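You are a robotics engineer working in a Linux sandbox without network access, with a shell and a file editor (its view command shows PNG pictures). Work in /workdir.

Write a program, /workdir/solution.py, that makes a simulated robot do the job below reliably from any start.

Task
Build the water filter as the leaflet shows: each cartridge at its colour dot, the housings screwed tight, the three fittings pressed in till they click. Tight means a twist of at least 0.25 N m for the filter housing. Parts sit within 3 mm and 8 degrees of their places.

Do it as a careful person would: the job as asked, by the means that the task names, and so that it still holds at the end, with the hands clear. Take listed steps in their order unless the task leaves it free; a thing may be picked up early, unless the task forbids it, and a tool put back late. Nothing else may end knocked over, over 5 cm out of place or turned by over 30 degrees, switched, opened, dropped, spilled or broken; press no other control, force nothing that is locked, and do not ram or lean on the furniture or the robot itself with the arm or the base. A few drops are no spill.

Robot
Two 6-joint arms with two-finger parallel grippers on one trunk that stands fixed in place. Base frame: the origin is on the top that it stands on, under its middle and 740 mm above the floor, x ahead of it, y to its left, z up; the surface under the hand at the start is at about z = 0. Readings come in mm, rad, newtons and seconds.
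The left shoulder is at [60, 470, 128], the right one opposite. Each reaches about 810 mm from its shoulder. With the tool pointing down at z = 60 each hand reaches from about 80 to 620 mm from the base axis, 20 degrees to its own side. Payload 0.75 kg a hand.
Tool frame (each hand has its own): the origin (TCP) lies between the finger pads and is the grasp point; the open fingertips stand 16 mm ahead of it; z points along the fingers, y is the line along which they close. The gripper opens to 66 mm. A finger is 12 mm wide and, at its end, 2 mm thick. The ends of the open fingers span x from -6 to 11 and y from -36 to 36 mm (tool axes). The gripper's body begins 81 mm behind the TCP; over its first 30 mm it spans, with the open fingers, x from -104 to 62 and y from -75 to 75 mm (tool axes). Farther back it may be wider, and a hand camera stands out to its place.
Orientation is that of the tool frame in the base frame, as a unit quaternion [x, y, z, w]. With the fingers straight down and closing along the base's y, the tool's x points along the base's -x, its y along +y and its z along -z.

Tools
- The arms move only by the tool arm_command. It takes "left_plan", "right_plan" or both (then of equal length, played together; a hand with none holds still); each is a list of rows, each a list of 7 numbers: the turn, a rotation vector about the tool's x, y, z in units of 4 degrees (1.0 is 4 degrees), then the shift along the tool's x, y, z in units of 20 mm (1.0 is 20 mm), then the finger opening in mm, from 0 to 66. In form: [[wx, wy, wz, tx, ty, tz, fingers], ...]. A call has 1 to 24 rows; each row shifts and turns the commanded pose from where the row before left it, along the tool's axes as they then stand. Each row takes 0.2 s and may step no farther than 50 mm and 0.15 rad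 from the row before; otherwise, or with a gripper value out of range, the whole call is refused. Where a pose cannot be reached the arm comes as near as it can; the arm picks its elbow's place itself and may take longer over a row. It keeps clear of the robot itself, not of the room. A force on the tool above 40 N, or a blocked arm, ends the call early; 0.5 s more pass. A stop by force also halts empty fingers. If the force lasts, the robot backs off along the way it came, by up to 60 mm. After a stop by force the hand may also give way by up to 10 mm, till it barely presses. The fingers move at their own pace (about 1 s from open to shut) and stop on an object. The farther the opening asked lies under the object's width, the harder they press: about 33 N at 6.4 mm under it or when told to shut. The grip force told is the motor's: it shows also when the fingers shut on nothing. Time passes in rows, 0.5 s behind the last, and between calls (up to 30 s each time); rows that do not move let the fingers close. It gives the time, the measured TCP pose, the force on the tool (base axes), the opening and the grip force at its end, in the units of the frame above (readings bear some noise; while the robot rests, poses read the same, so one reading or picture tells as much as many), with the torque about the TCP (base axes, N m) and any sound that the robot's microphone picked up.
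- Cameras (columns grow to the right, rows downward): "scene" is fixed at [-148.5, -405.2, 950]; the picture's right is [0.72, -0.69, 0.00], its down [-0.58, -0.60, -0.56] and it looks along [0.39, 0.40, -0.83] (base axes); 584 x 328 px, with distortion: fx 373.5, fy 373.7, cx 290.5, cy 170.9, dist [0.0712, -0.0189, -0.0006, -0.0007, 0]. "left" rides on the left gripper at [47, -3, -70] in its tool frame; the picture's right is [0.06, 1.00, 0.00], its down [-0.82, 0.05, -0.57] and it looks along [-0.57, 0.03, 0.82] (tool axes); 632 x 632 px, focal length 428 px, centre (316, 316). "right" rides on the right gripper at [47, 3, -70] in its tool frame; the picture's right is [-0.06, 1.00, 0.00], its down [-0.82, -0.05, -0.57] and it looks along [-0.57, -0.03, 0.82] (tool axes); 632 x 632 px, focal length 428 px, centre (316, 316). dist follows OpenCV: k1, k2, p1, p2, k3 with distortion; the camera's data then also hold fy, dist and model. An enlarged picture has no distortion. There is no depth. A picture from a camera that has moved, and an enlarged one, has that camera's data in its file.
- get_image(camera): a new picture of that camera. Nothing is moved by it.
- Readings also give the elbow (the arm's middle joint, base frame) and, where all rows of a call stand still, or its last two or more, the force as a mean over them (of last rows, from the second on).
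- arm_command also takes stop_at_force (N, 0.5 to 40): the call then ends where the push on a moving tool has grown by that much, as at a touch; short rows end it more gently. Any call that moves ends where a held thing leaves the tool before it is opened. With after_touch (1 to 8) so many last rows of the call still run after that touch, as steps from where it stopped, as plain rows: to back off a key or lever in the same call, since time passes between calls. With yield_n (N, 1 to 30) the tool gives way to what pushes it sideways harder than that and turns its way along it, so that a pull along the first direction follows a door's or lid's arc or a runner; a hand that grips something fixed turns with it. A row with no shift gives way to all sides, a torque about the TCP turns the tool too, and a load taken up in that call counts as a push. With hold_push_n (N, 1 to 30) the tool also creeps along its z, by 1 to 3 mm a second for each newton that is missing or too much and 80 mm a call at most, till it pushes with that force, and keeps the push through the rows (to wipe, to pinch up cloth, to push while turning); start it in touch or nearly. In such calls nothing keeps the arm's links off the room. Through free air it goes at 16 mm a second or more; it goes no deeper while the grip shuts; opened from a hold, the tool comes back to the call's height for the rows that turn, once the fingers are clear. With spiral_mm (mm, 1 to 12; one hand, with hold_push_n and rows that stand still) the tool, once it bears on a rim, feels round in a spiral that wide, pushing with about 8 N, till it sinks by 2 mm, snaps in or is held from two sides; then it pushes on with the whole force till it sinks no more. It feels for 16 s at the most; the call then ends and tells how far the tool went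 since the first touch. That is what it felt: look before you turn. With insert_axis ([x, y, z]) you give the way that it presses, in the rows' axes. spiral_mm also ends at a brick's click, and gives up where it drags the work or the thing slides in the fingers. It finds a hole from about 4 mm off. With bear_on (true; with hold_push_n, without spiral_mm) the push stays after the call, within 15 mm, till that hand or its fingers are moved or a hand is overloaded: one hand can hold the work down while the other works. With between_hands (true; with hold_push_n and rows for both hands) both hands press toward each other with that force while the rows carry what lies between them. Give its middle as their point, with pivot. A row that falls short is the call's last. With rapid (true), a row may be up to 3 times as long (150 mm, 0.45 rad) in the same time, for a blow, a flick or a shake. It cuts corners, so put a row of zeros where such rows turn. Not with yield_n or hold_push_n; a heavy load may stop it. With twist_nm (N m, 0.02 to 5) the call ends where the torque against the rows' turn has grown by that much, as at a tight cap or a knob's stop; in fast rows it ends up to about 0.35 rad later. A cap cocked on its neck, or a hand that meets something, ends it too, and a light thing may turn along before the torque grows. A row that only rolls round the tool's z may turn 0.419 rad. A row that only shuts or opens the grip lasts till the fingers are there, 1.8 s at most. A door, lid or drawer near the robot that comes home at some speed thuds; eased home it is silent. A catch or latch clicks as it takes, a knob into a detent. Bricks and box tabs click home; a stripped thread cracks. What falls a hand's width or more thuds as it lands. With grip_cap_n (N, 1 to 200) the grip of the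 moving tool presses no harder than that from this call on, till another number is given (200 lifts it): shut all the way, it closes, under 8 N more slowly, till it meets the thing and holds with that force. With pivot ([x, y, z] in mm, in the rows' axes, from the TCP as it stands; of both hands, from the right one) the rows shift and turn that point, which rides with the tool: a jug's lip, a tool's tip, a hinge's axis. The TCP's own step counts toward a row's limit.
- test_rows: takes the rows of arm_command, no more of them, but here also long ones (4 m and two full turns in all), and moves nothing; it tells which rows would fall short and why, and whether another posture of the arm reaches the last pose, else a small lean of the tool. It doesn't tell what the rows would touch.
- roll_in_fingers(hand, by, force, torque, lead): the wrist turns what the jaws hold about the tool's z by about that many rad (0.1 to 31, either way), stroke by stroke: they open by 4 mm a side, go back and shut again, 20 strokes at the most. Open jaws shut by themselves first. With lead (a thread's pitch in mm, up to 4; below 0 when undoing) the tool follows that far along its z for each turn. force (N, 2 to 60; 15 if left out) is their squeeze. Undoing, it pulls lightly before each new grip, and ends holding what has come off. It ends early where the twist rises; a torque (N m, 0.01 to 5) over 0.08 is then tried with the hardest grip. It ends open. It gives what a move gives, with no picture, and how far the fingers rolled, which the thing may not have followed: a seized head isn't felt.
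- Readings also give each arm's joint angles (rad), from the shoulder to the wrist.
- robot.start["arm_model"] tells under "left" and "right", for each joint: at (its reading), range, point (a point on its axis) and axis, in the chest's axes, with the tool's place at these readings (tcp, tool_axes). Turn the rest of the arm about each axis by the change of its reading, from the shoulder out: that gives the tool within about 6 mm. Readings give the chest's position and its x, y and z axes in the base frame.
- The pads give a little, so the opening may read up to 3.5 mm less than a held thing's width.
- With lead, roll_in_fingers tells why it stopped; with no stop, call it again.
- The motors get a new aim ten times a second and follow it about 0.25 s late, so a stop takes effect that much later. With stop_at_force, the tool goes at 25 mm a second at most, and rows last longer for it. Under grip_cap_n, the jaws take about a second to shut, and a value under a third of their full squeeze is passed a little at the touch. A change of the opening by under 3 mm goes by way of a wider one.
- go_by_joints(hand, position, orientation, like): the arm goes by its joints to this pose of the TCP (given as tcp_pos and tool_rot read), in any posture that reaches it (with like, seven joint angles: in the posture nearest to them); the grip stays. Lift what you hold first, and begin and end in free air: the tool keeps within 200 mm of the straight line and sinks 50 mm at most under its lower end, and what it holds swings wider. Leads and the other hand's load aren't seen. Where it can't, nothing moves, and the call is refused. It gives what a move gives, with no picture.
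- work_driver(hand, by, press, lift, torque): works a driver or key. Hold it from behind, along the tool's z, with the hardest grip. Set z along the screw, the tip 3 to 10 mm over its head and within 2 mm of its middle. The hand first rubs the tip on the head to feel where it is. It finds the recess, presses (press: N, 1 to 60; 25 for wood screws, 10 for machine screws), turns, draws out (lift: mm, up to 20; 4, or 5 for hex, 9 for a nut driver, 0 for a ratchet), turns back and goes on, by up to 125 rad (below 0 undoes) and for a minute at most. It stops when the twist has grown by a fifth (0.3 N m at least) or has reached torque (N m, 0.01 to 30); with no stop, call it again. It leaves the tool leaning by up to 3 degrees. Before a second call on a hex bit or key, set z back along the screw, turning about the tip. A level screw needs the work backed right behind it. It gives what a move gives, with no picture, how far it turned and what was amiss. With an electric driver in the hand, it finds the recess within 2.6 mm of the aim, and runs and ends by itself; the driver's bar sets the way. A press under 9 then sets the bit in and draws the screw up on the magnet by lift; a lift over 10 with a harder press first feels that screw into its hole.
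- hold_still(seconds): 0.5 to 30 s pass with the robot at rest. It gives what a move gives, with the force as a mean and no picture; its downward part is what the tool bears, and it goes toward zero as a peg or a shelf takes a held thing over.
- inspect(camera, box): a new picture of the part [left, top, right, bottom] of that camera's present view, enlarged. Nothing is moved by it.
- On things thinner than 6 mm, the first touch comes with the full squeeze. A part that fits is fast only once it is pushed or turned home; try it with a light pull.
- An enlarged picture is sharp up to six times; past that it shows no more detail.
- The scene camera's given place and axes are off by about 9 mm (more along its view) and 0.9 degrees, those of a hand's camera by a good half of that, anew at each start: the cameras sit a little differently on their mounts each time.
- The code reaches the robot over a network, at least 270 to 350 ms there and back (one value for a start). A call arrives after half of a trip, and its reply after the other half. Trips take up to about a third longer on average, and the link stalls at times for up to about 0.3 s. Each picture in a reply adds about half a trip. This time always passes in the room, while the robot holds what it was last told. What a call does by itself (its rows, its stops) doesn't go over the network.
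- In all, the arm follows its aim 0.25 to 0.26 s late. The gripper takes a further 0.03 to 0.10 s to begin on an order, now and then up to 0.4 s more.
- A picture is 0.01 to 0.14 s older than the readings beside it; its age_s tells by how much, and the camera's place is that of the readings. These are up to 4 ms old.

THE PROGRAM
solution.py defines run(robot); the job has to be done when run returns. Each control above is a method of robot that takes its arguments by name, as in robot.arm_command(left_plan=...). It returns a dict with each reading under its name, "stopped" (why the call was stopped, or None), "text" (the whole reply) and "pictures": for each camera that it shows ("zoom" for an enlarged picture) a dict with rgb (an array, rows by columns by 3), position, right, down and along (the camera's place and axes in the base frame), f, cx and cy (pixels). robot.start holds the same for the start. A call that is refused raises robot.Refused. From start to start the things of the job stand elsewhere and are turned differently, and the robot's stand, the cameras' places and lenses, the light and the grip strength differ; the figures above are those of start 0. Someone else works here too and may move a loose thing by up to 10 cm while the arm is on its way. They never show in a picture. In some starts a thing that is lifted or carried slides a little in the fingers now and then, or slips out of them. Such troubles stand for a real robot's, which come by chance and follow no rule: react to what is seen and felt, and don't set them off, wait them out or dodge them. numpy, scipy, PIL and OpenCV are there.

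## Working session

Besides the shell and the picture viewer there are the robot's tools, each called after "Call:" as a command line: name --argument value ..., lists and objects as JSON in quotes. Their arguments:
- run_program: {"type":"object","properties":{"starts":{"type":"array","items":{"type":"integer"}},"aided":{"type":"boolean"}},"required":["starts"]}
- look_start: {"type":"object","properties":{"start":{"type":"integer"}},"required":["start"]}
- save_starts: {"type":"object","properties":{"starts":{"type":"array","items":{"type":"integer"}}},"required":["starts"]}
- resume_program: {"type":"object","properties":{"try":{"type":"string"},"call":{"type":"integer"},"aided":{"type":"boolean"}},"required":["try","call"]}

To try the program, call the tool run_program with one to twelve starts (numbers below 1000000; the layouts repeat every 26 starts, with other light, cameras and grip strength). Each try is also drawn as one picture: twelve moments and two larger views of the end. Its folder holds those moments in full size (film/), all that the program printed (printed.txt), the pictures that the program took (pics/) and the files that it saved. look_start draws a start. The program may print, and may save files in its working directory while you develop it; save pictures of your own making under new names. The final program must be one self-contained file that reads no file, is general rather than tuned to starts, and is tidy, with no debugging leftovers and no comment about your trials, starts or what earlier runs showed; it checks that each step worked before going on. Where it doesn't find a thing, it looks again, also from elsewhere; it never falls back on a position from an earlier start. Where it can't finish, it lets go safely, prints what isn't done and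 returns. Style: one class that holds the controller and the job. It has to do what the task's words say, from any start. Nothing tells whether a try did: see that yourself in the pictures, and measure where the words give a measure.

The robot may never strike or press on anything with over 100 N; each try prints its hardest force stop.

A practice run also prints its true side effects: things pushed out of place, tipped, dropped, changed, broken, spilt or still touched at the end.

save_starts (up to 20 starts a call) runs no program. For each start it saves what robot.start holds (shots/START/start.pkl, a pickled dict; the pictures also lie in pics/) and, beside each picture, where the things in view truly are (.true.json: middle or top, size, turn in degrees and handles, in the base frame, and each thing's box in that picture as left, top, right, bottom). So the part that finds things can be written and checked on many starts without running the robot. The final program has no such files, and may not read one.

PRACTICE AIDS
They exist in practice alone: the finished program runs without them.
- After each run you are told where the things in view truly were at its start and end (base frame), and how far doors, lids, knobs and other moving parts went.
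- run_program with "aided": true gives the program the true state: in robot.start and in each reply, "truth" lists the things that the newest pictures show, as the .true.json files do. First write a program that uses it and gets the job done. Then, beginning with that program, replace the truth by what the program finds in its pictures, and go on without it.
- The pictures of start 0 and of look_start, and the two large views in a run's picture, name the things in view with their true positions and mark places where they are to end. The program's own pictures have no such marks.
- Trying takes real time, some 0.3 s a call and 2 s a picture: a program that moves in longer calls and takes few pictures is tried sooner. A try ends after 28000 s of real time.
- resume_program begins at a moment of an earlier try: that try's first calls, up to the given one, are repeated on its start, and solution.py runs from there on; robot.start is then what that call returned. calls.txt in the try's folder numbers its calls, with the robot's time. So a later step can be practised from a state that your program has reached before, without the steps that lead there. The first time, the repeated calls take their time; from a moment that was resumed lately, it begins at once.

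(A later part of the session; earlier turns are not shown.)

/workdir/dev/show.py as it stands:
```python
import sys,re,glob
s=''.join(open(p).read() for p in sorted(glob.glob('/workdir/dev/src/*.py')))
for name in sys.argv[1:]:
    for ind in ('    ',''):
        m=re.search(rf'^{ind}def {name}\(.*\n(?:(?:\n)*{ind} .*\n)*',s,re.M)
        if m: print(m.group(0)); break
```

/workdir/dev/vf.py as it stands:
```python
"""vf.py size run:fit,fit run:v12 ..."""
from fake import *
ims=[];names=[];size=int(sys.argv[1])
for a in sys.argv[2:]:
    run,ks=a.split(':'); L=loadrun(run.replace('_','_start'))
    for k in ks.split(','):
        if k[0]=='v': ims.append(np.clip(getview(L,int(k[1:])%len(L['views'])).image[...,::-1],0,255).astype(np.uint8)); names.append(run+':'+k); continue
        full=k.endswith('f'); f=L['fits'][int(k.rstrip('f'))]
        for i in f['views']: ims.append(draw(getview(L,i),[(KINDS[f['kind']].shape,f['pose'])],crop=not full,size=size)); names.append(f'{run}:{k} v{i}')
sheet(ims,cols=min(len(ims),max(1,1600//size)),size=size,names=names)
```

Call:
run_program --starts '[86,92,94,91,83,96,100,101,95,90,77,81]' --aided true

```text
start 86: the program ran to its end; ended at 2588 s after 983 calls; force stops 0; side effects: none; picture: runs/037_start86/film.png
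truly, at the start (base frame, mm): water filter base middle [270.0, 27.0, 26.0], turned -166.0 degrees; housing seal middle [283.0, 277.0, 31.0], turned -90.0 degrees; orange filter cartridge middle [384.0, 510.0, 50.0], turned -77.0 degrees; housing seal middle [368.0, 277.0, 31.0], turned -90.0 degrees; black filter cartridge middle [553.0, 421.0, 50.0], turned 97.0 degrees; housing seal middle [453.0, 277.0, 31.0], turned -90.0 degrees; green filter cartridge middle [189.0, 367.0, 50.0], turned -113.0 degrees; filter housing middle [283.0, -250.0, 80.0], turned -90.0 degrees; filter housing middle [393.0, -246.0, 80.0], turned -96.0 degrees; filter housing middle [468.0, -294.0, 80.0], turned -104.0 degrees; inlet elbow middle [105.0, -222.0, 8.0], turned 54.0 degrees; filter spout middle [489.0, -47.0, 13.0], turned -170.0 degrees; drain stopper middle [513.0, -49.0, 9.0], turned 101.0 degrees; cartridge board middle [368.0, 330.0, 14.0], turned -90.0 degrees; water filter leaflet middle [623.0, 26.0, 133.0], turned -88.0 degrees; housing board middle [368.0, -310.0, 10.0], turned -90.0 degrees
truly, at the end (base frame, mm): water filter base middle [270.0, 29.0, 26.0], turned -167.0 degrees; orange filter cartridge middle [352.0, 49.0, 78.0], turned 49.0 degrees; black filter cartridge middle [270.0, 29.0, 78.0], turned 170.0 degrees; green filter cartridge middle [187.0, 9.0, 78.0], turned -159.0 degrees; filter housing middle [352.0, 49.0, 93.0], turned -143.0 degrees; filter housing middle [270.0, 29.0, 93.0], turned -131.0 degrees; filter housing middle [187.0, 10.0, 93.0], turned -55.0 degrees; inlet elbow middle [409.0, 71.0, 49.0], turned -168.0 degrees; filter spout middle [128.0, -2.0, 112.0], turned -167.0 degrees; drain stopper middle [122.0, 23.0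, 44.0], turned 89.0 degrees; cartridge board middle [368.0, 330.0, 14.0], turned -90.0 degrees; housing board middle [368.0, -310.0, 10.0], turned -90.0 degrees
Setback: the left arm stopped in row 16 (left hand): the held thing left the tool; the commanded pose is now the measured one
Setback: the left arm stopped in row 11 (left hand): the held thing left the tool; the commanded pose is now the measured one
Setback: the stopper is nowhere to be seen
Setback: there is no way to grip the stopper
The filter is built.
calls 983 pics 236 real 2848 cpu 293

start 92: the program ran to its end; ended at 2243 s after 865 calls; force stops 0; side effects: none; picture: runs/037_start92/film.png
truly, at the start (base frame, mm): water filter base middle [273.0, 28.0, 26.0], turned 7.0 degrees; housing seal middle [236.0, 274.0, 31.0], turned -89.0 degrees; orange filter cartridge middle [297.0, 474.0, 50.0], turned -166.0 degrees; housing seal middle [321.0, 275.0, 31.0], turned -89.0 degrees; black filter cartridge middle [374.0, 473.0, 50.0], turned -111.0 degrees; housing seal middle [406.0, 276.0, 31.0], turned -89.0 degrees; green filter cartridge middle [235.0, 387.0, 55.0], turned -89.0 degrees; filter housing middle [267.0, -312.0, 80.0], turned -117.0 degrees; filter housing middle [311.0, -217.0, 80.0], turned 178.0 degrees; filter housing middle [416.0, -288.0, 80.0], turned 165.0 degrees; inlet elbow middle [481.0, -462.0, 8.0], turned -30.0 degrees; filter spout middle [264.0, -552.0, 9.0], turned -90.0 degrees; drain stopper middle [179.0, -230.0, 16.0], turned -91.0 degrees; cartridge board middle [321.0, 328.0, 14.0], turned -89.0 degrees; housing board middle [364.0, -290.0, 10.0], turned -92.0 degrees; water filter leaflet middle [618.0, 10.0, 133.0],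 turned -90.0 degrees
truly, at the end (base frame, mm): water filter base middle [273.0, 28.0, 26.0], turned 7.0 degrees; housing seal middle [189.0, 17.0, 31.0], turned 101.0 degrees; orange filter cartridge middle [189.0, 17.0, 78.0], turned 157.0 degrees; black filter cartridge middle [273.0, 27.0, 78.0], turned -103.0 degrees; housing seal middle [357.0, 37.0, 31.0], turned 99.0 degrees; green filter cartridge middle [358.0, 37.0, 78.0], turned -37.0 degrees; filter housing middle [273.0, 28.0, 93.0], turned -162.0 degrees; filter housing middle [189.0, 18.0, 93.0], turned 179.0 degrees; filter housing middle [358.0, 38.0, 93.0], turned -165.0 degrees; inlet elbow middle [131.0, 2.0, 49.0], turned 11.0 degrees; filter spout middle [418.0, 43.0, 112.0], turned 7.0 degrees; drain stopper middle [421.0, 17.0, 44.0], turned 66.0 degrees; cartridge board middle [321.0, 328.0, 14.0], turned -89.0 degrees; housing board middle [364.0, -290.0, 10.0], turned -92.0 degrees
Setback: there is no free way for the left arm
Setback: the elbow is not where it was
Setback: there is no place to look at the spout from
Setback: there is no place to look at the spout from
Setback: there is no way to grip the spout
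Setback: there is no place to look at the spout from
The filter is built.
calls 865 pics 217 real 2576 cpu 290

start 94: the program ran to its end; ended at 2039 s after 780 calls; force stops 0; side effects: none; picture: runs/037_start94/film.png
truly, at the start (base frame, mm): water filter base middle [339.0, 40.0, 26.0], turned 38.0 degrees; housing seal middle [283.0, 277.0, 31.0], turned -90.0 degrees; orange filter cartridge middle [368.0, 390.0, 55.0], turned -90.0 degrees; housing seal middle [368.0, 277.0, 31.0], turned -90.0 degrees; black filter cartridge middle [409.0, 526.0, 50.0], turned -98.0 degrees; housing seal middle [453.0, 277.0, 31.0], turned -90.0 degrees; green filter cartridge middle [61.0, 255.0, 50.0], turned 26.0 degrees; filter housing middle [283.0, -250.0, 80.0], turned -90.0 degrees; filter housing middle [365.0, -290.0, 80.0], turned 135.0 degrees; filter housing middle [453.0, -275.0, 80.0], turned -21.0 degrees; inlet elbow middle [562.0, -266.0, 8.0], turned -2.0 degrees; filter spout middle [393.0, -485.0, 10.0], turned -176.0 degrees; drain stopper middle [156.0, -143.0, 16.0], turned 16.0 degrees; cartridge board middle [368.0, 330.0, 14.0], turned -90.0 degrees; housing board middle [368.0, -310.0, 10.0], turned -90.0 degrees; water filter leaflet middle [625.0, -5.0, 133.0], turned -91.0 degrees
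truly, at the end (base frame, mm): water filter base middle [339.0, 37.0, 26.0], turned 37.0 degrees; housing seal middle [339.0, 37.0, 31.0], turned 127.0 degrees; orange filter cartridge middle [271.0, -13.0, 78.0], turned -39.0 degrees; black filter cartridge middle [339.0, 37.0, 78.0], turned 149.0 degrees; housing seal middle [407.0, 87.0, 31.0], turned 127.0 degrees; green filter cartridge middle [407.0, 88.0, 78.0], turned 33.0 degrees; filter housing middle [271.0, -14.0, 93.0], turned -120.0 degrees; filter housing middle [339.0, 37.0, 93.0], turned 104.0 degrees; filter housing middle [407.0, 88.0, 93.0], turned -81.0 degrees; inlet elbow middle [228.0, -56.0, 49.0], turned 35.0 degrees; filter spout middle [457.0, 122.0, 112.0], turned 37.0 degrees; drain stopper middle [472.0, 101.0, 44.0], turned -9.0 degrees; cartridge board middle [368.0, 330.0, 14.0], turned -90.0 degrees; housing board middle [368.0, -310.0, 10.0], turned -90.0 degrees
The filter is built.
calls 780 pics 189 real 2457 cpu 258

start 91: the program ran to its end; ended at 2067 s after 784 calls; force stops 0; side effects: none; picture: runs/037_start91/film.png
truly, at the start (base frame, mm): water filter base middle [266.0, -56.0, 26.0], turned -11.0 degrees; housing seal middle [236.0, 229.0, 31.0], turned -81.0 degrees; orange filter cartridge middle [302.0, 353.0, 55.0], turned -81.0 degrees; housing seal middle [320.0, 242.0, 31.0], turned -81.0 degrees; black filter cartridge middle [394.0, 476.0, 50.0], turned 75.0 degrees; housing seal middle [404.0, 255.0, 31.0], turned -81.0 degrees; green filter cartridge middle [316.0, 497.0, 50.0], turned -110.0 degrees; filter housing middle [311.0, -306.0, 80.0], turned -171.0 degrees; filter housing middle [387.0, -310.0, 80.0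], turned -80.0 degrees; filter housing middle [453.0, -231.0, 80.0], turned 109.0 degrees; inlet elbow middle [104.0, -209.0, 8.0], turned 124.0 degrees; filter spout middle [616.0, -179.0, 11.0], turned 81.0 degrees; cartridge board middle [311.0, 294.0, 14.0], turned -81.0 degrees; water filter leaflet middle [587.0, 46.0, 133.0], turned -93.0 degrees; housing board middle [368.0, -310.0, 10.0], turned -90.0 degrees
truly, at the end (base frame, mm): water filter base middle [265.0, -59.0, 26.0], turned -11.0 degrees; orange filter cartridge middle [181.0, -43.0, 78.0], turned -106.0 degrees; black filter cartridge middle [265.0, -60.0, 78.0], turned 50.0 degrees; housing seal middle [348.0, -76.0, 31.0], turned -56.0 degrees; green filter cartridge middle [349.0, -75.0, 78.0], turned 59.0 degrees; filter housing middle [181.0, -43.0, 93.0], turned -9.0 degrees; filter housing middle [348.0, -75.0, 93.0], turned -81.0 degrees; filter housing middle [265.0, -59.0, 93.0], turned -89.0 degrees; inlet elbow middle [121.0, -39.0, 49.0], turned -11.0 degrees; filter spout middle [407.0, -89.0, 112.0], turned -11.0 degrees; drain stopper middle [402.0, -114.0, 44.0], turned -16.0 degrees; housing board middle [368.0, -310.0, 10.0], turned -90.0 degrees; cartridge board middle [311.0, 294.0, 14.0], turned -81.0 degrees
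Setback: there is no free way for the right arm
Setback: there is no free way for the right arm
The filter is built.
calls 784 pics 187 real 2488 cpu 263

start 83: the program ran to its end; ended at 2092 s after 825 calls; force stops 0; side effects: none; picture: runs/037_start83/film.png
truly, at the start (base frame, mm): water filter base middle [331.0, 105.0, 26.0], turned -15.0 degrees; housing seal middle [305.0, 379.0, 31.0], turned -95.0 degrees; orange filter cartridge middle [400.0, 484.0, 55.0], turned -95.0 degrees; housing seal middle [390.0, 371.0, 31.0], turned -95.0 degrees; black filter cartridge middle [484.0, 476.0, 55.0], turned -95.0 degrees; housing seal middle [475.0, 364.0, 31.0], turned -95.0 degrees; green filter cartridge middle [96.0, 324.0, 50.0], turned -19.0 degrees; filter housing middle [285.0, -172.0, 80.0], turned 22.0 degrees; filter housing middle [413.0, -200.0, 80.0], turned 145.0 degrees; filter housing middle [442.0, -312.0, 80.0], turned 11.0 degrees; inlet elbow middle [246.0, -441.0, 8.0], turned 141.0 degrees; filter spout middle [470.0, -446.0, 10.0], turned -162.0 degrees; drain stopper middle [313.0, -23.0, 16.0], turned -129.0 degrees; cartridge board middle [395.0, 424.0, 14.0], turned -95.0 degrees; housing board middle [368.0, -260.0, 10.0], turned -90.0 degrees; water filter leaflet middle [618.0, 60.0, 133.0], turned -90.0 degrees
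truly, at the end (base frame, mm): water filter base middle [332.0, 106.0, 26.0], turned -14.0 degrees; housing seal middle [332.0, 106.0, 31.0], turned -103.0 degrees; orange filter cartridge middle [249.0, 126.0, 78.0], turned 116.0 degrees; housing seal middle [250.0, 126.0, 31.0], turned -104.0 degrees; black filter cartridge middle [332.0, 105.0, 78.0], turned 131.0 degrees; green filter cartridge middle [414.0, 85.0, 78.0], turned 163.0 degrees; filter housing middle [249.0, 127.0, 93.0], turned 46.0 degrees; filter housing middle [332.0, 106.0, 93.0], turned -131.0 degrees; filter housing middle [414.0, 85.0, 93.0], turned 19.0 degrees; inlet elbow middle [189.0, 133.0, 49.0], turned -15.0 degrees; filter spout middle [473.0, 68.0, 112.0], turned -13.0 degrees; drain stopper middle [466.0, 43.0, 44.0], turned 174.0 degrees; cartridge board middle [395.0, 424.0, 14.0], turned -95.0 degrees; housing board middle [368.0, -260.0, 10.0], turned -90.0 degrees
Setback: a pose is out of the right arm's reach
The filter is built.
calls 825 pics 197 real 2520 cpu 255

start 96: the program ran to its end; ended at 2078 s after 780 calls; force stops 0; side effects: none; picture: runs/037_start96/film.png
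truly, at the start (base frame, mm): water filter base middle [253.0, -34.0, 26.0], turned 153.0 degrees; housing seal middle [283.0, 277.0, 31.0], turned -90.0 degrees; orange filter cartridge middle [284.0, 521.0, 50.0], turned 75.0 degrees; housing seal middle [368.0, 277.0, 31.0], turned -90.0 degrees; black filter cartridge middle [350.0, 493.0, 50.0], turned 94.0 degrees; housing seal middle [453.0, 277.0, 31.0], turned -90.0 degrees; green filter cartridge middle [160.0, 328.0, 50.0], turned 10.0 degrees; filter housing middle [218.0, -213.0, 80.0], turned -139.0 degrees; filter housing middle [280.0, -341.0, 80.0], turned -135.0 degrees; filter housing middle [324.0, -228.0, 80.0], turned -100.0 degrees; inlet elbow middle [600.0, -301.0, 8.0], turned 33.0 degrees; filter spout middle [571.0, -401.0, 10.0], turned 92.0 degrees; drain stopper middle [452.0, -439.0, 16.0], turned 8.0 degrees; housing board middle [324.0, -294.0, 10.0], turned -88.0 degrees; cartridge board middle [368.0, 330.0, 14.0], turned -90.0 degrees; water filter leaflet middle [613.0, -22.0, 133.0], turned -90.0 degrees
truly, at the end (base frame, mm): water filter base middle [253.0, -35.0, 26.0], turned 153.0 degrees; housing seal middle [329.0, -74.0, 31.0], turned 151.0 degrees; orange filter cartridge middle [329.0, -74.0, 78.0], turned -109.0 degrees; black filter cartridge middle [253.0, -35.0, 78.0], turned 143.0 degrees; housing seal middle [176.0, 3.0, 31.0], turned 65.0 degrees; green filter cartridge middle [177.0, 2.0, 78.0], turned 74.0 degrees; filter housing middle [329.0, -73.0, 93.0], turned -111.0 degrees; filter housing middle [177.0, 3.0, 93.0], turned -94.0 degrees; filter housing middle [253.0, -35.0, 93.0], turned -163.0 degrees; inlet elbow middle [386.0, -92.0,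 49.0], turned 154.0 degrees; filter spout middle [123.0, 32.0, 112.0], turned 156.0 degrees; drain stopper middle [136.0, 55.0, 44.0], turned 105.0 degrees; cartridge board middle [368.0, 330.0, 14.0], turned -90.0 degrees; housing board middle [324.0, -294.0, 10.0], turned -88.0 degrees
The filter is built.
calls 780 pics 184 real 2490 cpu 250

start 100: the program ran to its end; ended at 1992 s after 757 calls; force stops 0; side effects: none; picture: runs/037_start100/film.png
truly, at the start (base frame, mm): water filter base middle [256.0, 54.0, 26.0], turned -163.0 degrees; housing seal middle [283.0, 277.0, 31.0], turned -90.0 degrees; orange filter cartridge middle [296.0, 495.0, 50.0], turned -133.0 degrees; housing seal middle [368.0, 277.0, 31.0], turned -90.0 degrees; black filter cartridge middle [453.0, 390.0, 55.0], turned -90.0 degrees; housing seal middle [453.0, 277.0, 31.0], turned -90.0 degrees; green filter cartridge middle [75.0, 306.0, 50.0], turned 171.0 degrees; filter housing middle [256.0, -225.0, 80.0], turned -8.0 degrees; filter housing middle [418.0, -338.0, 80.0], turned -55.0 degrees; filter housing middle [446.0, -244.0, 80.0], turned 138.0 degrees; inlet elbow middle [604.0, -425.0, 8.0], turned -51.0 degrees; filter spout middle [330.0, -112.0, 10.0], turned 31.0 degrees; drain stopper middle [133.0, -155.0, 16.0], turned -46.0 degrees; cartridge board middle [368.0, 330.0, 14.0], turned -90.0 degrees; housing board middle [368.0, -310.0, 10.0], turned -90.0 degrees; water filter leaflet middle [624.0, 34.0, 133.0], turned -91.0 degrees
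truly, at the end (base frame, mm): water filter base middle [256.0, 55.0, 26.0], turned -163.0 degrees; orange filter cartridge middle [337.0, 80.0, 78.0], turned -11.0 degrees; black filter cartridge middle [256.0, 55.0, 78.0], turned 47.0 degrees; housing seal middle [175.0, 30.0, 31.0], turned 108.0 degrees; green filter cartridge middle [175.0, 30.0, 78.0], turned -156.0 degrees; filter housing middle [338.0, 80.0, 93.0], turned -26.0 degrees; filter housing middle [175.0, 30.0, 93.0], turned 0.0 degrees; filter housing middle [256.0, 55.0, 93.0], turned -120.0 degrees; inlet elbow middle [392.0, 106.0, 49.0], turned -162.0 degrees; filter spout middle [116.0, 14.0, 112.0], turned -161.0 degrees; drain stopper middle [110.0, 39.0, 44.0], turned 17.0 degrees; cartridge board middle [368.0, 330.0, 14.0], turned -90.0 degrees; housing board middle [368.0, -310.0, 10.0], turned -90.0 degrees
The filter is built.
calls 757 pics 186 real 2505 cpu 254

start 101: the program ran to its end; ended at 2412 s after 944 calls; force stops 0; side effects: none; picture: runs/037_start101/film.png
truly, at the start (base frame, mm): water filter base middle [261.0, 78.0, 26.0], turned 6.0 degrees; housing seal middle [283.0, 277.0, 31.0], turned -90.0 degrees; orange filter cartridge middle [368.0, 390.0, 55.0], turned -90.0 degrees; housing seal middle [368.0, 277.0, 31.0], turned -90.0 degrees; black filter cartridge middle [532.0, 479.0, 50.0], turned -176.0 degrees; housing seal middle [453.0, 277.0, 31.0], turned -90.0 degrees; green filter cartridge middle [283.0, 390.0, 55.0], turned -90.0 degrees; filter housing middle [239.0, -193.0, 80.0], turned -96.0 degrees; filter housing middle [332.0, -245.0, 80.0], turned 169.0 degrees; filter housing middle [423.0, -288.0, 80.0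], turned 74.0 degrees; inlet elbow middle [123.0, -293.0, 8.0], turned -155.0 degrees; filter spout middle [454.0, -553.0, 10.0], turned 66.0 degrees; drain stopper middle [214.0, -437.0, 16.0], turned -78.0 degrees; housing board middle [317.0, -262.0, 10.0], turned -96.0 degrees; cartridge board middle [368.0, 330.0, 14.0], turned -90.0 degrees; water filter leaflet middle [606.0, -15.0, 133.0], turned -89.0 degrees
truly, at the end (base frame, mm): water filter base middle [261.0, 78.0, 26.0], turned 7.0 degrees; housing seal middle [176.0, 69.0, 31.0], turned 99.0 degrees; orange filter cartridge middle [177.0, 69.0, 78.0], turned -24.0 degrees; black filter cartridge middle [261.0, 78.0, 78.0], turned 42.0 degrees; green filter cartridge middle [345.0, 88.0, 78.0], turned 157.0 degrees; filter housing middle [177.0, 68.0, 93.0], turned -82.0 degrees; filter housing middle [261.0, 78.0, 93.0], turned -161.0 degrees; filter housing middle [345.0, 88.0, 93.0], turned 104.0 degrees; inlet elbow middle [118.0, 53.0, 49.0], turned 8.0 degrees; filter spout middle [406.0, 93.0, 112.0], turned 8.0 degrees; drain stopper middle [408.0, 67.0, 44.0], turned 155.0 degrees; cartridge board middle [368.0, 330.0, 14.0], turned -90.0 degrees; housing board middle [317.0, -262.0, 10.0], turned -96.0 degrees
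Setback: the elbow is not where it was
Setback: the elbow has to be put in anew
Setback: the fingers missed the elbow
Setback: the right arm fell short
Setback: the right arm fell short
The filter is built.
calls 944 pics 230 real 2761 cpu 280

start 95: the program ran to its end; ended at 2187 s after 825 calls; force stops 0; side effects: none; picture: runs/037_start95/film.png
truly, at the start (base frame, mm): water filter base middle [373.0, 13.0, 26.0], turned -87.0 degrees; housing seal middle [283.0, 277.0, 31.0], turned -90.0 degrees; orange filter cartridge middle [457.0, 499.0, 50.0], turned 79.0 degrees; housing seal middle [368.0, 277.0, 31.0], turned -90.0 degrees; black filter cartridge middle [453.0, 390.0, 55.0], turned -90.0 degrees; housing seal middle [453.0, 277.0, 31.0], turned -90.0 degrees; green filter cartridge middle [333.0, 478.0, 50.0], turned 33.0 degrees; filter housing middle [237.0, -345.0, 80.0], turned 63.0 degrees; filter housing middle [361.0, -269.0, 80.0], turned -165.0 degrees; filter housing middle [439.0, -339.0, 80.0], turned -97.0 degrees; inlet elbow middle [180.0, -43.0, 8.0], turned 149.0 degrees; filter spout middle [235.0, -432.0, 19.0], turned 62.0 degrees; drain stopper middle [464.0, -99.0, 16.0], turned 110.0 degrees; cartridge board middle [368.0, 330.0, 14.0], turned -90.0 degrees; water filter leaflet middle [618.0, 10.0, 133.0], turned -90.0 degrees; housing board middle [324.0, -335.0, 10.0], turned -96.0 degrees
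truly, at the end (base frame, mm): water filter base middle [372.0, 14.0, 26.0], turned -87.0 degrees; housing seal middle [377.0, -72.0, 31.0], turned 4.0 degrees; orange filter cartridge middle [368.0, 99.0, 78.0], turned 5.0 degrees; black filter cartridge middle [372.0, 13.0, 78.0], turned -117.0 degrees; housing seal middle [372.0, 14.0, 30.0], turned 30.0 degrees; green filter cartridge middle [377.0, -71.0, 78.0], turned -130.0 degrees; filter housing middle [377.0, -71.0, 93.0], turned -75.0 degrees; filter housing middle [368.0, 99.0, 93.0], turned 148.0 degrees; filter housing middle [372.0, 14.0, 93.0], turned -72.0 degrees; inlet elbow middle [356.0, 158.0, 49.0], turned -86.0 degrees; filter spout middle [378.0, -131.0, 112.0], turned -87.0 degrees; drain stopper middle [352.0, -133.0, 44.0], turned 144.0 degrees; cartridge board middle [368.0, 330.0, 14.0], turned -90.0 degrees; housing board middle [324.0, -335.0, 10.0], turned -96.0 degrees
The filter is built.
calls 825 pics 195 real 2677 cpu 258

start 90: the program ran to its end; ended at 2155 s after 832 calls; force stops 0; side effects: none; picture: runs/037_start90/film.png
truly, at the start (base frame, mm): water filter base middle [177.0, 61.0, 26.0], turned 73.0 degrees; housing seal middle [233.0, 327.0, 31.0], turned -90.0 degrees; orange filter cartridge middle [181.0, 564.0, 50.0], turned -16.0 degrees; housing seal middle [318.0, 327.0, 31.0], turned -90.0 degrees; black filter cartridge middle [403.0, 440.0, 55.0], turned -90.0 degrees; housing seal middle [403.0, 327.0, 31.0], turned -90.0 degrees; green filter cartridge middle [141.0, 295.0, 50.0], turned 115.0 degrees; filter housing middle [209.0, -172.0, 80.0], turned 15.0 degrees; filter housing middle [325.0, -199.0, 80.0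], turned -74.0 degrees; filter housing middle [400.0, -212.0, 80.0], turned -180.0 degrees; inlet elbow middle [432.0, -389.0, 8.0], turned -78.0 degrees; filter spout middle [593.0, -159.0, 11.0], turned 58.0 degrees; drain stopper middle [234.0, -398.0, 16.0], turned -138.0 degrees; housing board middle [315.0, -256.0, 10.0], turned -91.0 degrees; water filter leaflet middle [566.0, 81.0, 133.0], turned -90.0 degrees; cartridge board middle [318.0, 380.0, 14.0], turned -90.0 degrees
truly, at the end (base frame, mm): water filter base middle [177.0, 61.0, 26.0], turned 73.0 degrees; housing seal middle [153.0, -21.0, 31.0], turned -16.0 degrees; orange filter cartridge middle [152.0, -20.0, 78.0], turned -2.0 degrees; housing seal middle [177.0, 61.0, 30.0], turned -17.0 degrees; black filter cartridge middle [177.0, 61.0, 78.0], turned -137.0 degrees; housing seal middle [201.0, 142.0, 30.0], turned -17.0 degrees; green filter cartridge middle [201.0, 142.0, 78.0], turned -53.0 degrees; filter housing middle [152.0, -21.0, 93.0], turned -173.0 degrees; filter housing middle [177.0, 61.0, 93.0], turned -24.0 degrees; filter housing middle [201.0, 142.0, 93.0], turned -145.0 degrees; inlet elbow middle [143.0, -81.0, 49.0], turned 75.0 degrees; filter spout middle [221.0, 200.0, 112.0], turned 76.0 degrees; drain stopper middle [245.0, 191.0, 44.0], turned -95.0 degrees; cartridge board middle [318.0, 380.0, 14.0], turned -90.0 degrees; housing board middle [315.0, -256.0, 10.0], turned -91.0 degrees
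Setback: there is no way to bring the stopper to its place
The filter is built.
calls 832 pics 189 real 2570 cpu 254

start 77: the program ran to its end; ended at 2579 s after 1012 calls; force stops 1, the hardest at 40 N; side effects: none; picture: runs/037_start77/film.png
truly, at the start (base frame, mm): water filter base middle [424.0, 6.0, 26.0], turned 80.0 degrees; housing seal middle [283.0, 277.0, 31.0], turned -90.0 degrees; orange filter cartridge middle [366.0, 473.0, 50.0], turned 106.0 degrees; housing seal middle [368.0, 277.0, 31.0], turned -90.0 degrees; black filter cartridge middle [503.0, 470.0, 50.0], turned 3.0 degrees; housing seal middle [453.0, 277.0, 31.0], turned -90.0 degrees; green filter cartridge middle [122.0, 301.0, 50.0], turned 153.0 degrees; filter housing middle [312.0, -372.0, 80.0], turned 26.0 degrees; filter housing middle [387.0, -277.0, 80.0], turned -88.0 degrees; filter housing middle [480.0, -254.0, 80.0], turned 70.0 degrees; inlet elbow middle [69.0, -196.0, 8.0], turned -104.0 degrees; filter spout middle [364.0, -499.0, 10.0], turned -175.0 degrees; drain stopper middle [253.0, -109.0, 16.0], turned -152.0 degrees; housing board middle [389.0, -337.0, 10.0], turned -88.0 degrees; cartridge board middle [368.0, 330.0, 14.0], turned -90.0 degrees; water filter leaflet middle [627.0, 25.0, 133.0], turned -90.0 degrees
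truly, at the end (base frame, mm): water filter base middle [421.0, 9.0, 26.0], turned 80.0 degrees; housing seal middle [435.0, 93.0, 30.0], turned -159.0 degrees; orange filter cartridge middle [407.0, -75.0, 78.0], turned -11.0 degrees; housing seal middle [421.0, 8.0, 30.0], turned 5.0 degrees; black filter cartridge middle [421.0, 9.0, 78.0], turned 174.0 degrees; housing seal middle [407.0, -74.0, 31.0], turned 173.0 degrees; green filter cartridge middle [435.0, 92.0, 78.0], turned -9.0 degrees; filter housing middle [435.0, 93.0, 93.0], turned -111.0 degrees; filter housing middle [421.0, 9.0, 93.0], turned 147.0 degrees; filter housing middle [407.0, -75.0, 93.0], turned 93.0 degrees; inlet elbow middle [405.0, -136.0, 49.0], turned 80.0 degrees; filter spout middle [447.0, 152.0, 112.0], turned 82.0 degrees; drain stopper middle [473.0, 147.0, 44.0], turned 139.0 degrees; cartridge board middle [368.0, 330.0, 14.0], turned -90.0 degrees; housing board middle [389.0, -337.0, 10.0], turned -88.0 degrees
Setback: the right arm stopped in row 11 (right hand): the held thing left the tool; the commanded pose is now the measured one
Setback: the left arm stopped in row 11 (left hand): the force on the tool passed its limit at 40 N (the readings are from after the stop); the commanded pose is now the measured one
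The filter is built.
calls 1012 pics 209 real 2981 cpu 268

start 81: the program ran to its end; ended at 2139 s after 820 calls; force stops 0; side effects: none; picture: runs/037_start81/film.png
truly, at the start (base frame, mm): water filter base middle [325.0, 7.0, 26.0], turned -77.0 degrees; housing seal middle [283.0, 277.0, 31.0], turned -90.0 degrees; orange filter cartridge middle [362.0, 476.0, 50.0], turned -52.0 degrees; housing seal middle [368.0, 277.0, 31.0], turned -90.0 degrees; black filter cartridge middle [443.0, 464.0, 50.0], turned 55.0 degrees; housing seal middle [453.0, 277.0, 31.0], turned -90.0 degrees; green filter cartridge middle [196.0, 458.0, 50.0], turned -51.0 degrees; filter housing middle [308.0, -338.0, 80.0], turned 108.0 degrees; filter housing middle [347.0, -237.0, 80.0], turned -157.0 degrees; filter housing middle [461.0, -281.0, 80.0], turned 81.0 degrees; inlet elbow middle [172.0, -47.0, 8.0], turned -68.0 degrees; filter spout middle [123.0, -262.0, 10.0], turned 102.0 degrees; drain stopper middle [528.0, -343.0, 16.0], turned -16.0 degrees; cartridge board middle [368.0, 330.0, 14.0], turned -90.0 degrees; housing board middle [368.0, -310.0, 10.0], turned -90.0 degrees; water filter leaflet middle [625.0, 32.0, 133.0], turned -88.0 degrees
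truly, at the end (base frame, mm): water filter base middle [324.0, 8.0, 26.0], turned -77.0 degrees; housing seal middle [305.0, 90.0, 30.0], turned 13.0 degrees; orange filter cartridge middle [305.0, 91.0, 78.0], turned 175.0 degrees; housing seal middle [324.0, 9.0, 30.0], turned 13.0 degrees; black filter cartridge middle [324.0, 8.0, 78.0], turned -8.0 degrees; housing seal middle [343.0, -75.0, 31.0], turned 60.0 degrees; green filter cartridge middle [343.0, -74.0, 78.0], turned 142.0 degrees; filter housing middle [343.0, -74.0, 93.0], turned -20.0 degrees; filter housing middle [305.0, 91.0, 93.0], turned -138.0 degrees; filter housing middle [324.0, 8.0, 93.0], turned -64.0 degrees; inlet elbow middle [283.0, 148.0, 49.0], turned -78.0 degrees; filter spout middle [355.0, -133.0, 112.0], turned -76.0 degrees; drain stopper middle [330.0, -139.0, 44.0], turned -153.0 degrees; cartridge board middle [368.0, 330.0, 14.0], turned -90.0 degrees; housing board middle [368.0, -310.0, 10.0], turned -90.0 degrees
The filter is built.
calls 820 pics 190 real 2620 cpu 254
```

```bash
cd /workdir/dev; cp -r src src_037; ./sb 037_77 "held thing" 4; echo; ./sb 037_77 "force on the tool" 14; echo; W=125 ./ev 037_92 ' base \[|fit#|gap |hold|lowered|offset' | sed 's/array//g' | awk '/before spout/{f=1} f' | grep -v SNAP | head -22
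```

```text
[314] pick right 34 cost 1.64 3.28 lean 59.86 [0. 0. 45.]
[317] fit#151 housing m0.77 t0.78 q0.77 n285 [0.3 -0.1 0.1] true-[-3.5 -0.1 -0.1]
[321] at grip [-0.15 0.15 0.06 -0.93 -0.65 0.12]
[323] robot: stopped in row 11 (right hand): the held thing left the tool; the commanded pose is now the 
[323] SETBACK the right arm stopped in row 11 (right hand): the held thing left the tool; the commanded p

[839] examined housing [0.11 0.12 -0. -0.22 -0.22 -0.14] 0.69 0.73
[846] fit#324 elbow m0.53 t0.66 q0.59 n160 [0.3 0.4 -1.2] true-[-4. -1. 1.6]
[846] fit#325 elbow m0.56 t0.70 q0.65 n150 [-0.1 -0. -0.5] true-[-4. -1. 2.2]
[846] fit#326 elbow m0.56 t0.70 q0.65 n150 [-0.1 -0. -0.5] true-[-4. -1. 2.2]
[846] grips [3 24] [0, 47] [3 24] 62.00
[846] pick right 14 cost 2.30 25.57 lean 14.91 [0. 0. 45.]
[849] fit#327 elbow m0.51 t0.67 q0.61 n72 [0.2 0.3 -0.3] true-[-4.3 -1.3 1.9]
[853] at grip [-0.07 -0.04 0.2 -0.2 0.12 -0.13]
[859] fit#328 elbow m0.19 t0.26 q0.22 n61 [5.7 4.1 0.7] true-[2. 0.7 -4.6]
[859] fit#329 elbow m0.31 t0.43 q0.41 n60 [8.1 5.2 -2.8] true-[-0.4 -0.4 -1.1]
[859] fit#330 elbow m0.72 t0.77 q0.76 n64 [10.7 5.9 -5.4] true-[-3. -1.1 1.5]
[861] fit#331 elbow m0.80 t0.72 q0.69 n69 [0.4 -1. 1.] true-[-2.9 -0.3 1.1]
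[861] fit#332 elbow m0.81 t0.74 q0.70 n65 [0. -0.1 1.6] true-[-2.6 -1.3 0.5]
[866] robot: stops so far: 1, the hardest at 40 N | stopped in row 11 (left hand): the force on the tool 
[866] SETBACK the left arm stopped in row 11 (left hand): the force on the tool passed its limit at 40 N 

[769] discover spout [(0.18, ([-58., 581., 70.])), (0.14, ([-52., 514., 88.])), (0.14, ([-57., 483., 28.]))]
[769] SETBACK there is no place to look at the spout from
[769] SETBACK there is no place to look at the spout from
[776] discover spout [(0.41, ([-34., 585., 84.])), (0.28, ([-37., 583., 87.])), (0.16, ([-47., 531., 83.]))]
[776] grips [0 0] [70, 0] [0 0] inf
[776] SETBACK there is no way to grip the spout
[783] SETBACK there is no place to look at the spout from
[818] discover spout [(0.47, ([273., -548., 8.])), (0.38, ([367., 93., 75.])), (0.35, ([440., 101., 94.]))]
[823] grips [0 33] [70, 0] [0 33] 60.75
[823] pick right 26 cost 0.75 17.41 lean 5.03 [0. 0. 45.]
[829] at grip [-0.11 0.03 -0.48 -0.81 0.37 0.1]
[840] at grip [0.02 -0.06 0.06 -0.53 -0.29 -0.18]
[854] robot: heard: snap
[862] examined spout [0.03 -0.05 0.54 0.26 -0.45 -0.77] 0.60 0.54
[865] END [('housea', -85, -1, 31, 94), ('oracar', -85, -1, 78, 150), ('housea', 0, -1, 31, 90), ('blacar', 0, -1, 78, 250), 
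```

```bash
cd /workdir/dev; python show.py partners; grep -h "discover spout" ../runs/037_*/events.txt | sed 's/array//g' | tr -s ' ' | head -16 | cut -c1-120; W=125 ./ev 037_77 ' base \[' | awk '/^\[85[4-9]|^\[86[0-9]/' | grep -v fit#; python vf.py 400 037_77:330f,332f 2>&1 | tail -1
```

```text
def partners(table, choice, tool, width):
    """Those of some grips in a table with which one hand can take a part from the other's grip."""
    choice = choice[table.tools[choice, :3, 2] @ tool[:3, 2] < 0.3]
    for back in (0, 12, 30):
        for other_width in set(table.widths[choice]):
            some = choice[table.widths[choice] == other_width]
            seen = inverse(tool) @ table.tools[some]
            for T, shut, opened in ((seen, width, other_width), (inverse(seen), other_width, width)):
                gaps = [opening_for(opened)] if back else [opening_for(opened), opened]
                hand = np.concatenate([hand_shape(gap).skin[k::3, :3] for k, gap in enumerate(gaps)])
                room = clearance(apply(T, hand - back * Z), [(hand_shape(shut), UPRIGHT)], 15.0)
                choice = np.setdiff1d(choice, some[(room < 1.5 + 1.5 * hand_margin(hand)).any(1)])
    return choice

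[79] discover spout [(0.51, ([ 326., -109., 7.])), (0.5, ([ 328., -112., 9.])), (0.4, ([553., -91., 12.]))]
[79] discover spout [(0.57, ([ 456., -553., 5.])), (0.39, ([ 546., -147., 9.])), (0.3, ([ 369., -280., 24.]))]
[81] discover spout [(0.57, ([ 365., -499., 7.])), (0.54, ([ 365., -498., 11.])), (0.27, ([ 443., -263., 35.]))]
[80] discover spout [(0.52, ([ 122., -263., 6.])), (0.5, ([ 122., -264., 7.])), (0.28, ([ 520., -377., 79.]))]
[79] discover spout [(0.54, ([ 472., -447., 8.])), (0.29, ([491., 410., 27.])), (0.21, ([324., 424., 27.]))]
[79] discover spout [(0.38, ([490., -46., 7.])), (0.33, ([497., -41., 20.])), (0.31, ([ 440., -264., 26.]))]
[79] discover spout [(0.66, ([ 590., -159., 9.])), (0.52, ([659., 150., 93.])), (0.47, ([657., 180., 97.]))]
[79] discover spout [(0.54, ([ 615., -179., 9.])), (0.53, ([ 615., -179., 9.])), (0.32, ([512., -89., 9.]))]
[91] discover spout [(0.59, ([-34., 528., 98.])), (0.51, ([ 274., -549., 8.])), (0.36, ([-24., 519., 79.]))]
[769] discover spout [(0.18, ([-58., 581., 70.])), (0.14, ([-52., 514., 88.])), (0.14, ([-57., 483., 28.]))]
[776] discover spout [(0.41, ([-34., 585., 84.])), (0.28, ([-37., 583., 87.])), (0.16, ([-47., 531., 83.]))]
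[818] discover spout [(0.47, ([ 273., -548., 8.])), (0.38, ([367., 93., 75.])), (0.35, ([440., 101., 94.]))]
[83] discover spout [(0.59, ([ 397., -485., 9.])), (0.59, ([ 397., -485., 9.])), (0.19, ([ 300., -256., 23.]))]
[78] discover spout [(0.48, ([ 239., -430., 9.])), (0.48, ([ 239., -430., 9.])), (0.47, ([ 239., -431., 16.]))]
[80] discover spout [(0.65, ([ 572., -396., 8.])), (0.65, ([ 572., -396., 8.])), (0.35, ([ 277., -225., 36.]))]
[854] gap 12.70 of 14
[855] SNAP pass elbow
[859] hold [-16.69 -31.9 0.32 9.58 -3.15 4.9]
[861] hold [0.42 -0.24 0.46 0.5 1.23 -0.75]
[866] robot: stops so far: 1, the hardest at 40 N | stopped in row 11 (left hand): the force on the tool passed its limit at 
[866] SETBACK the left arm stopped in row 11 (left hand): the force on the tool passed its limit at 40 N (the readings are fr
[866] SNAP setback
[867] robot: stops so far: 1, the hardest at 40 N
[867] SNAP pass elbow
[868] robot: stops so far: 1, the hardest at 40 N
[869] robot: stops so far: 1, the hardest at 40 N
```

View /workdir/tmp/a.png

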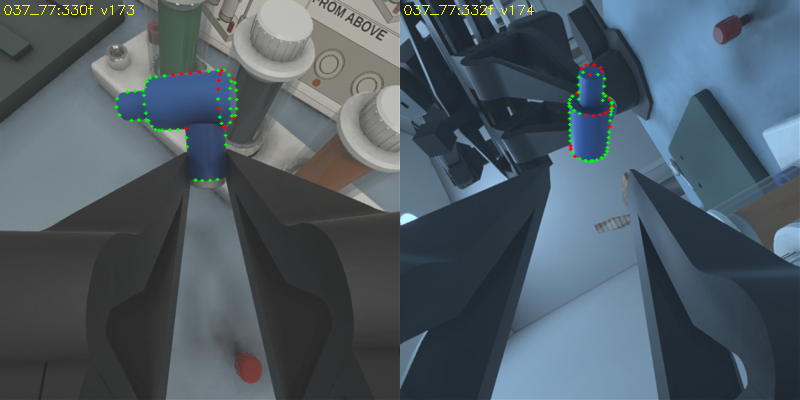

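```bash
cd /workdir/dev; W=118 ./ev 037_101 ' base \[|fit#|hold|lowered|offset|at grip|grips' | sed 's/array//g' | awk '/before elbow/{f=1} f' | grep -v "SNAP [hsp]" | head -40; echo;  W=118 ./ev 037_86 ' base \[|fit#|hold|lowered|offset|at grip' | sed 's/array//g' | grep -E "SETBACK|before|pick" | awk '/before housing/{f=1} f' | tail -20
```

```text
[623] SNAP before elbow
[624] robot: head pan, tilt: [-0.016, 1.03]
[625] robot: head pan, tilt: [-0.016, 1.03]
[626] robot: head pan, tilt: [-0.016, 1.03]
[627] robot: head pan, tilt: [-0.016, 1.03]
[629] robot: head pan, tilt: [-0.016, 1.03]
[630] pick right 14 cost 2.10 16.03 lean 15.15 [0. 0. 45.]
[631] robot: head pan, tilt: [-0.016, 1.03]
[632] robot: head pan, tilt: [-0.016, 1.03]
[633] robot: head pan, tilt: [-0.016, 1.03]
[634] SETBACK the elbow is not where it was
[635] robot: head pan, tilt: [-0.016, 1.03]
[636] robot: head pan, tilt: [-0.016, 1.03]
[638] robot: head pan, tilt: [-0.016, 1.03]
[639] discover elbow [(0.36, ([125., -292., 7.])), (0.07, ([135., -291., 9.])), (0.06, ([119., -269., 2
[640] robot: head pan, tilt: [-0.016, 1.03]
[642] robot: head pan, tilt: [-0.016, 1.03]
[644] robot: head pan, tilt: [-0.016, 1.03]
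[645] discover elbow [(0.43, ([125., -293., 7.])), (0.07, ([116., -291., 8.])), (0.07, ([127., -296., 2
[646] robot: head pan, tilt: [-0.016, 1.03]
[648] robot: head pan, tilt: [-0.016, 1.03]
[649] pick right 14 cost 2.18 17.06 lean 15.14 [0. 0. 45.]
[650] robot: head pan, tilt: [-0.016, 1.03]
[651] robot: head pan, tilt: [-0.016, 1.03]
[652] robot: head pan, tilt: [-0.016, 1.03]
[654] robot: head pan, tilt: [-0.016, 1.03]
[655] robot: head pan, tilt: [-0.016, 1.03]
[656] robot: head pan, tilt: [-0.016, 1.03]
[656] gap 12.30 of 14
[657] robot: head pan, tilt: [-0.016, 1.03]
[658] robot: head pan, tilt: [-0.016, 1.03]
[659] robot: head pan, tilt: [-0.016, 1.03]
[661] robot: head pan, tilt: [-0.016, 1.03]
[662] robot: head pan, tilt: [-0.016, 1.03]
[664] robot: head pan, tilt: [-0.016, 1.03]
[665] robot: head pan, tilt: [-0.016, 1.03]
[666] robot: head pan, tilt: [-0.016, 1.03]
[667] robot: head pan, tilt: [-0.016, 1.03]
[668] robot: head pan, tilt: [-0.016, 1.03]
[669] robot: head pan, tilt: [-0.016, 1.03]

[310] SNAP before housing
[318] pick right 34 cost 1.66 3.30 lean 60.32 [0. 0. 45.]
[421] SNAP before housing
[429] pick right 34 cost 1.66 3.30 lean 60.23 [0. 0. 45.]
[577] SNAP before housing
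[584] pick right 34 cost 1.65 3.30 lean 60.16 [0. 0. 45.]
[692] SNAP before elbow
[699] pick right 10 cost 3.00 16.48 lean 0.13 [0. 0. 45.]
[745] SNAP before stopper
[779] SETBACK the stopper is nowhere to be seen
[817] SETBACK there is no way to grip the stopper
[823] pick right 26 cost 1.57 1.57 lean 22.87 [0. 0. 45.]
[845] pick right 8 cost 4.48 18.31 lean 30.15 [0. 0. 45.]
[889] SNAP before spout
[896] pick right 26 cost 0.01 22.48 lean 4.03 [0. 0. 45.]
[958] pick right 26 cost 1.65 3.29 lean 60.01 [0. 0. 45.]
```

```bash
cd /workdir/dev; grep -l "head pan" ../runs/0[23]*/events.txt | sed 's/.*runs.//;s/.events.txt//' | tr '\n' ' '; W=118 ./ev 037_101 ' base \[|fit#|hold|lowered|offset|at grip|grips|head pan, tilt: [^|]*$' | sed 's/array//g' | awk '/^\[657/,0' | grep -v "SNAP [hsp]" | head -30; W=118 ./ev 037_101 'head pan' | awk '/before elbow/{f=1} f' | grep -E "fit#.*elbow|SETB|examined|heard" | sed 's/true.*//' | head -8;  W=118 ./ev 037_101 'fit#|head pan, tilt: [^|]*$' | awk '/in elbow/{f=1} f' | grep -E "SETB|examined|heard|gap|pick|adjust" | head -24
```

```text
031_start71 032_start75 037_start101 [669] gap 17.20 of 18
[690] SNAP in elbow
[691] robot: head pan, tilt: [-0.016, 1.03] | heard: snap
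[698] examined elbow [0.32 -0.01 5.67 0.3 0.07 -0.67] 0.80 0.71
[702] examined elbow [0.13 -0.12 5.53 0.14 0.01 -0.16] 0.77 0.66
[702] SNAP adjust
[702] pick left 18 cost 2.60 5.96 lean 60.02 [0. 0. 45.]
[710] gap 16.50 of 18
[718] examined elbow [0. -0.29 6.12 0.25 -0.1 -0.08] 0.74 0.66
[722] examined elbow [0.05 -0.13 6.18 0.09 0.17 -0.19] 0.71 0.62
[728] examined elbow [0.1 -0.03 0.25 -0.03 0.22 -0.21] 0.70 0.55
[728] SNAP adjust
[728] pick left 18 cost 2.33 6.20 lean 59.97 [0. 0. 45.]
[739] gap 16.70 of 18
[741] robot: head pan, tilt: [-0.016, 1.03] | heard: pop
[741] SETBACK the elbow has to be put in anew
[758] discover elbow [(0.48, ([111., 233., 7.])), (0.38, ([126., 225., 26.])), (0.18, ([113., 232., 8.]
[758] pick left 10 cost 3.14 19.31 lean 14.75 [0. 0. 45.]
[765] gap 14.20 of 10
[767] SETBACK the fingers missed the elbow
[774] pick left 10 cost 3.16 18.53 lean 14.78 [0. 0. 45.]
[781] gap 8.50 of 10
[794] gap 12.60 of 14
[808] SNAP in elbow
[809] robot: head pan, tilt: [-0.016, 1.03] | heard: snap
[819] examined elbow [-0.07 -0.06 1.42 0.04 -0.02 -0.01] 0.76 0.61
[819] SNAP before stopper
[826] pick right 18 cost 1.25 2.18 lean 45.02 [0. 0. 45.]
[831] SETBACK the right arm fell short
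[837] pick right 18 cost 1.59 2.59 lean 44.78 [0. 0. 45.]
[630] fit#273 elbow m0.48 t0.64 q0.58 n164 [0.1 1.1 -0.3] 
[630] fit#274 elbow m0.52 t0.69 q0.66 n163 [-0.1 0. -0.7] 
[630] fit#275 elbow m0.52 t0.69 q0.66 n163 [-0.1 0. -0.7] 
[634] fit#276 elbow m0.26 t0.58 q0.59 n54 [0.4 0.3 0.5] 
[634] SETBACK the elbow is not where it was
[639] fit#277 elbow m0.36 t0.57 q0.50 n162 [0.2 0. 0.5] 
[639] fit#278 elbow m0.39 t0.60 q0.55 n162 [-0.1 0. -0.6] 
[639] fit#279 elbow m0.39 t0.60 q0.55 n161 [-0.1 0. -0.6] 
[691] robot: head pan, tilt: [-0.016, 1.03] | heard: snap
[698] examined elbow [0.32 -0.01 5.67 0.3 0.07 -0.67] 0.80 0.71
[702] examined elbow [0.13 -0.12 5.53 0.14 0.01 -0.16] 0.77 0.66
[702] SNAP adjust
[702] pick left 18 cost 2.60 5.96 lean 60.02 [0. 0. 45.]
[710] gap 16.50 of 18
[718] examined elbow [0. -0.29 6.12 0.25 -0.1 -0.08] 0.74 0.66
[722] examined elbow [0.05 -0.13 6.18 0.09 0.17 -0.19] 0.71 0.62
[728] examined elbow [0.1 -0.03 0.25 -0.03 0.22 -0.21] 0.70 0.55
[728] SNAP adjust
[728] pick left 18 cost 2.33 6.20 lean 59.97 [0. 0. 45.]
[739] gap 16.70 of 18
[741] robot: head pan, tilt: [-0.016, 1.03] | heard: pop
[741] SETBACK the elbow has to be put in anew
[758] pick left 10 cost 3.14 19.31 lean 14.75 [0. 0. 45.]
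[765] gap 14.20 of 10
[767] SETBACK the fingers missed the elbow
[774] pick left 10 cost 3.16 18.53 lean 14.78 [0. 0. 45.]
[781] gap 8.50 of 10
[794] gap 12.60 of 14
[809] robot: head pan, tilt: [-0.016, 1.03] | heard: snap
[819] examined elbow [-0.07 -0.06 1.42 0.04 -0.02 -0.01] 0.76 0.61
[826] pick right 18 cost 1.25 2.18 lean 45.02 [0. 0. 45.]
[831] SETBACK the right arm fell short
```

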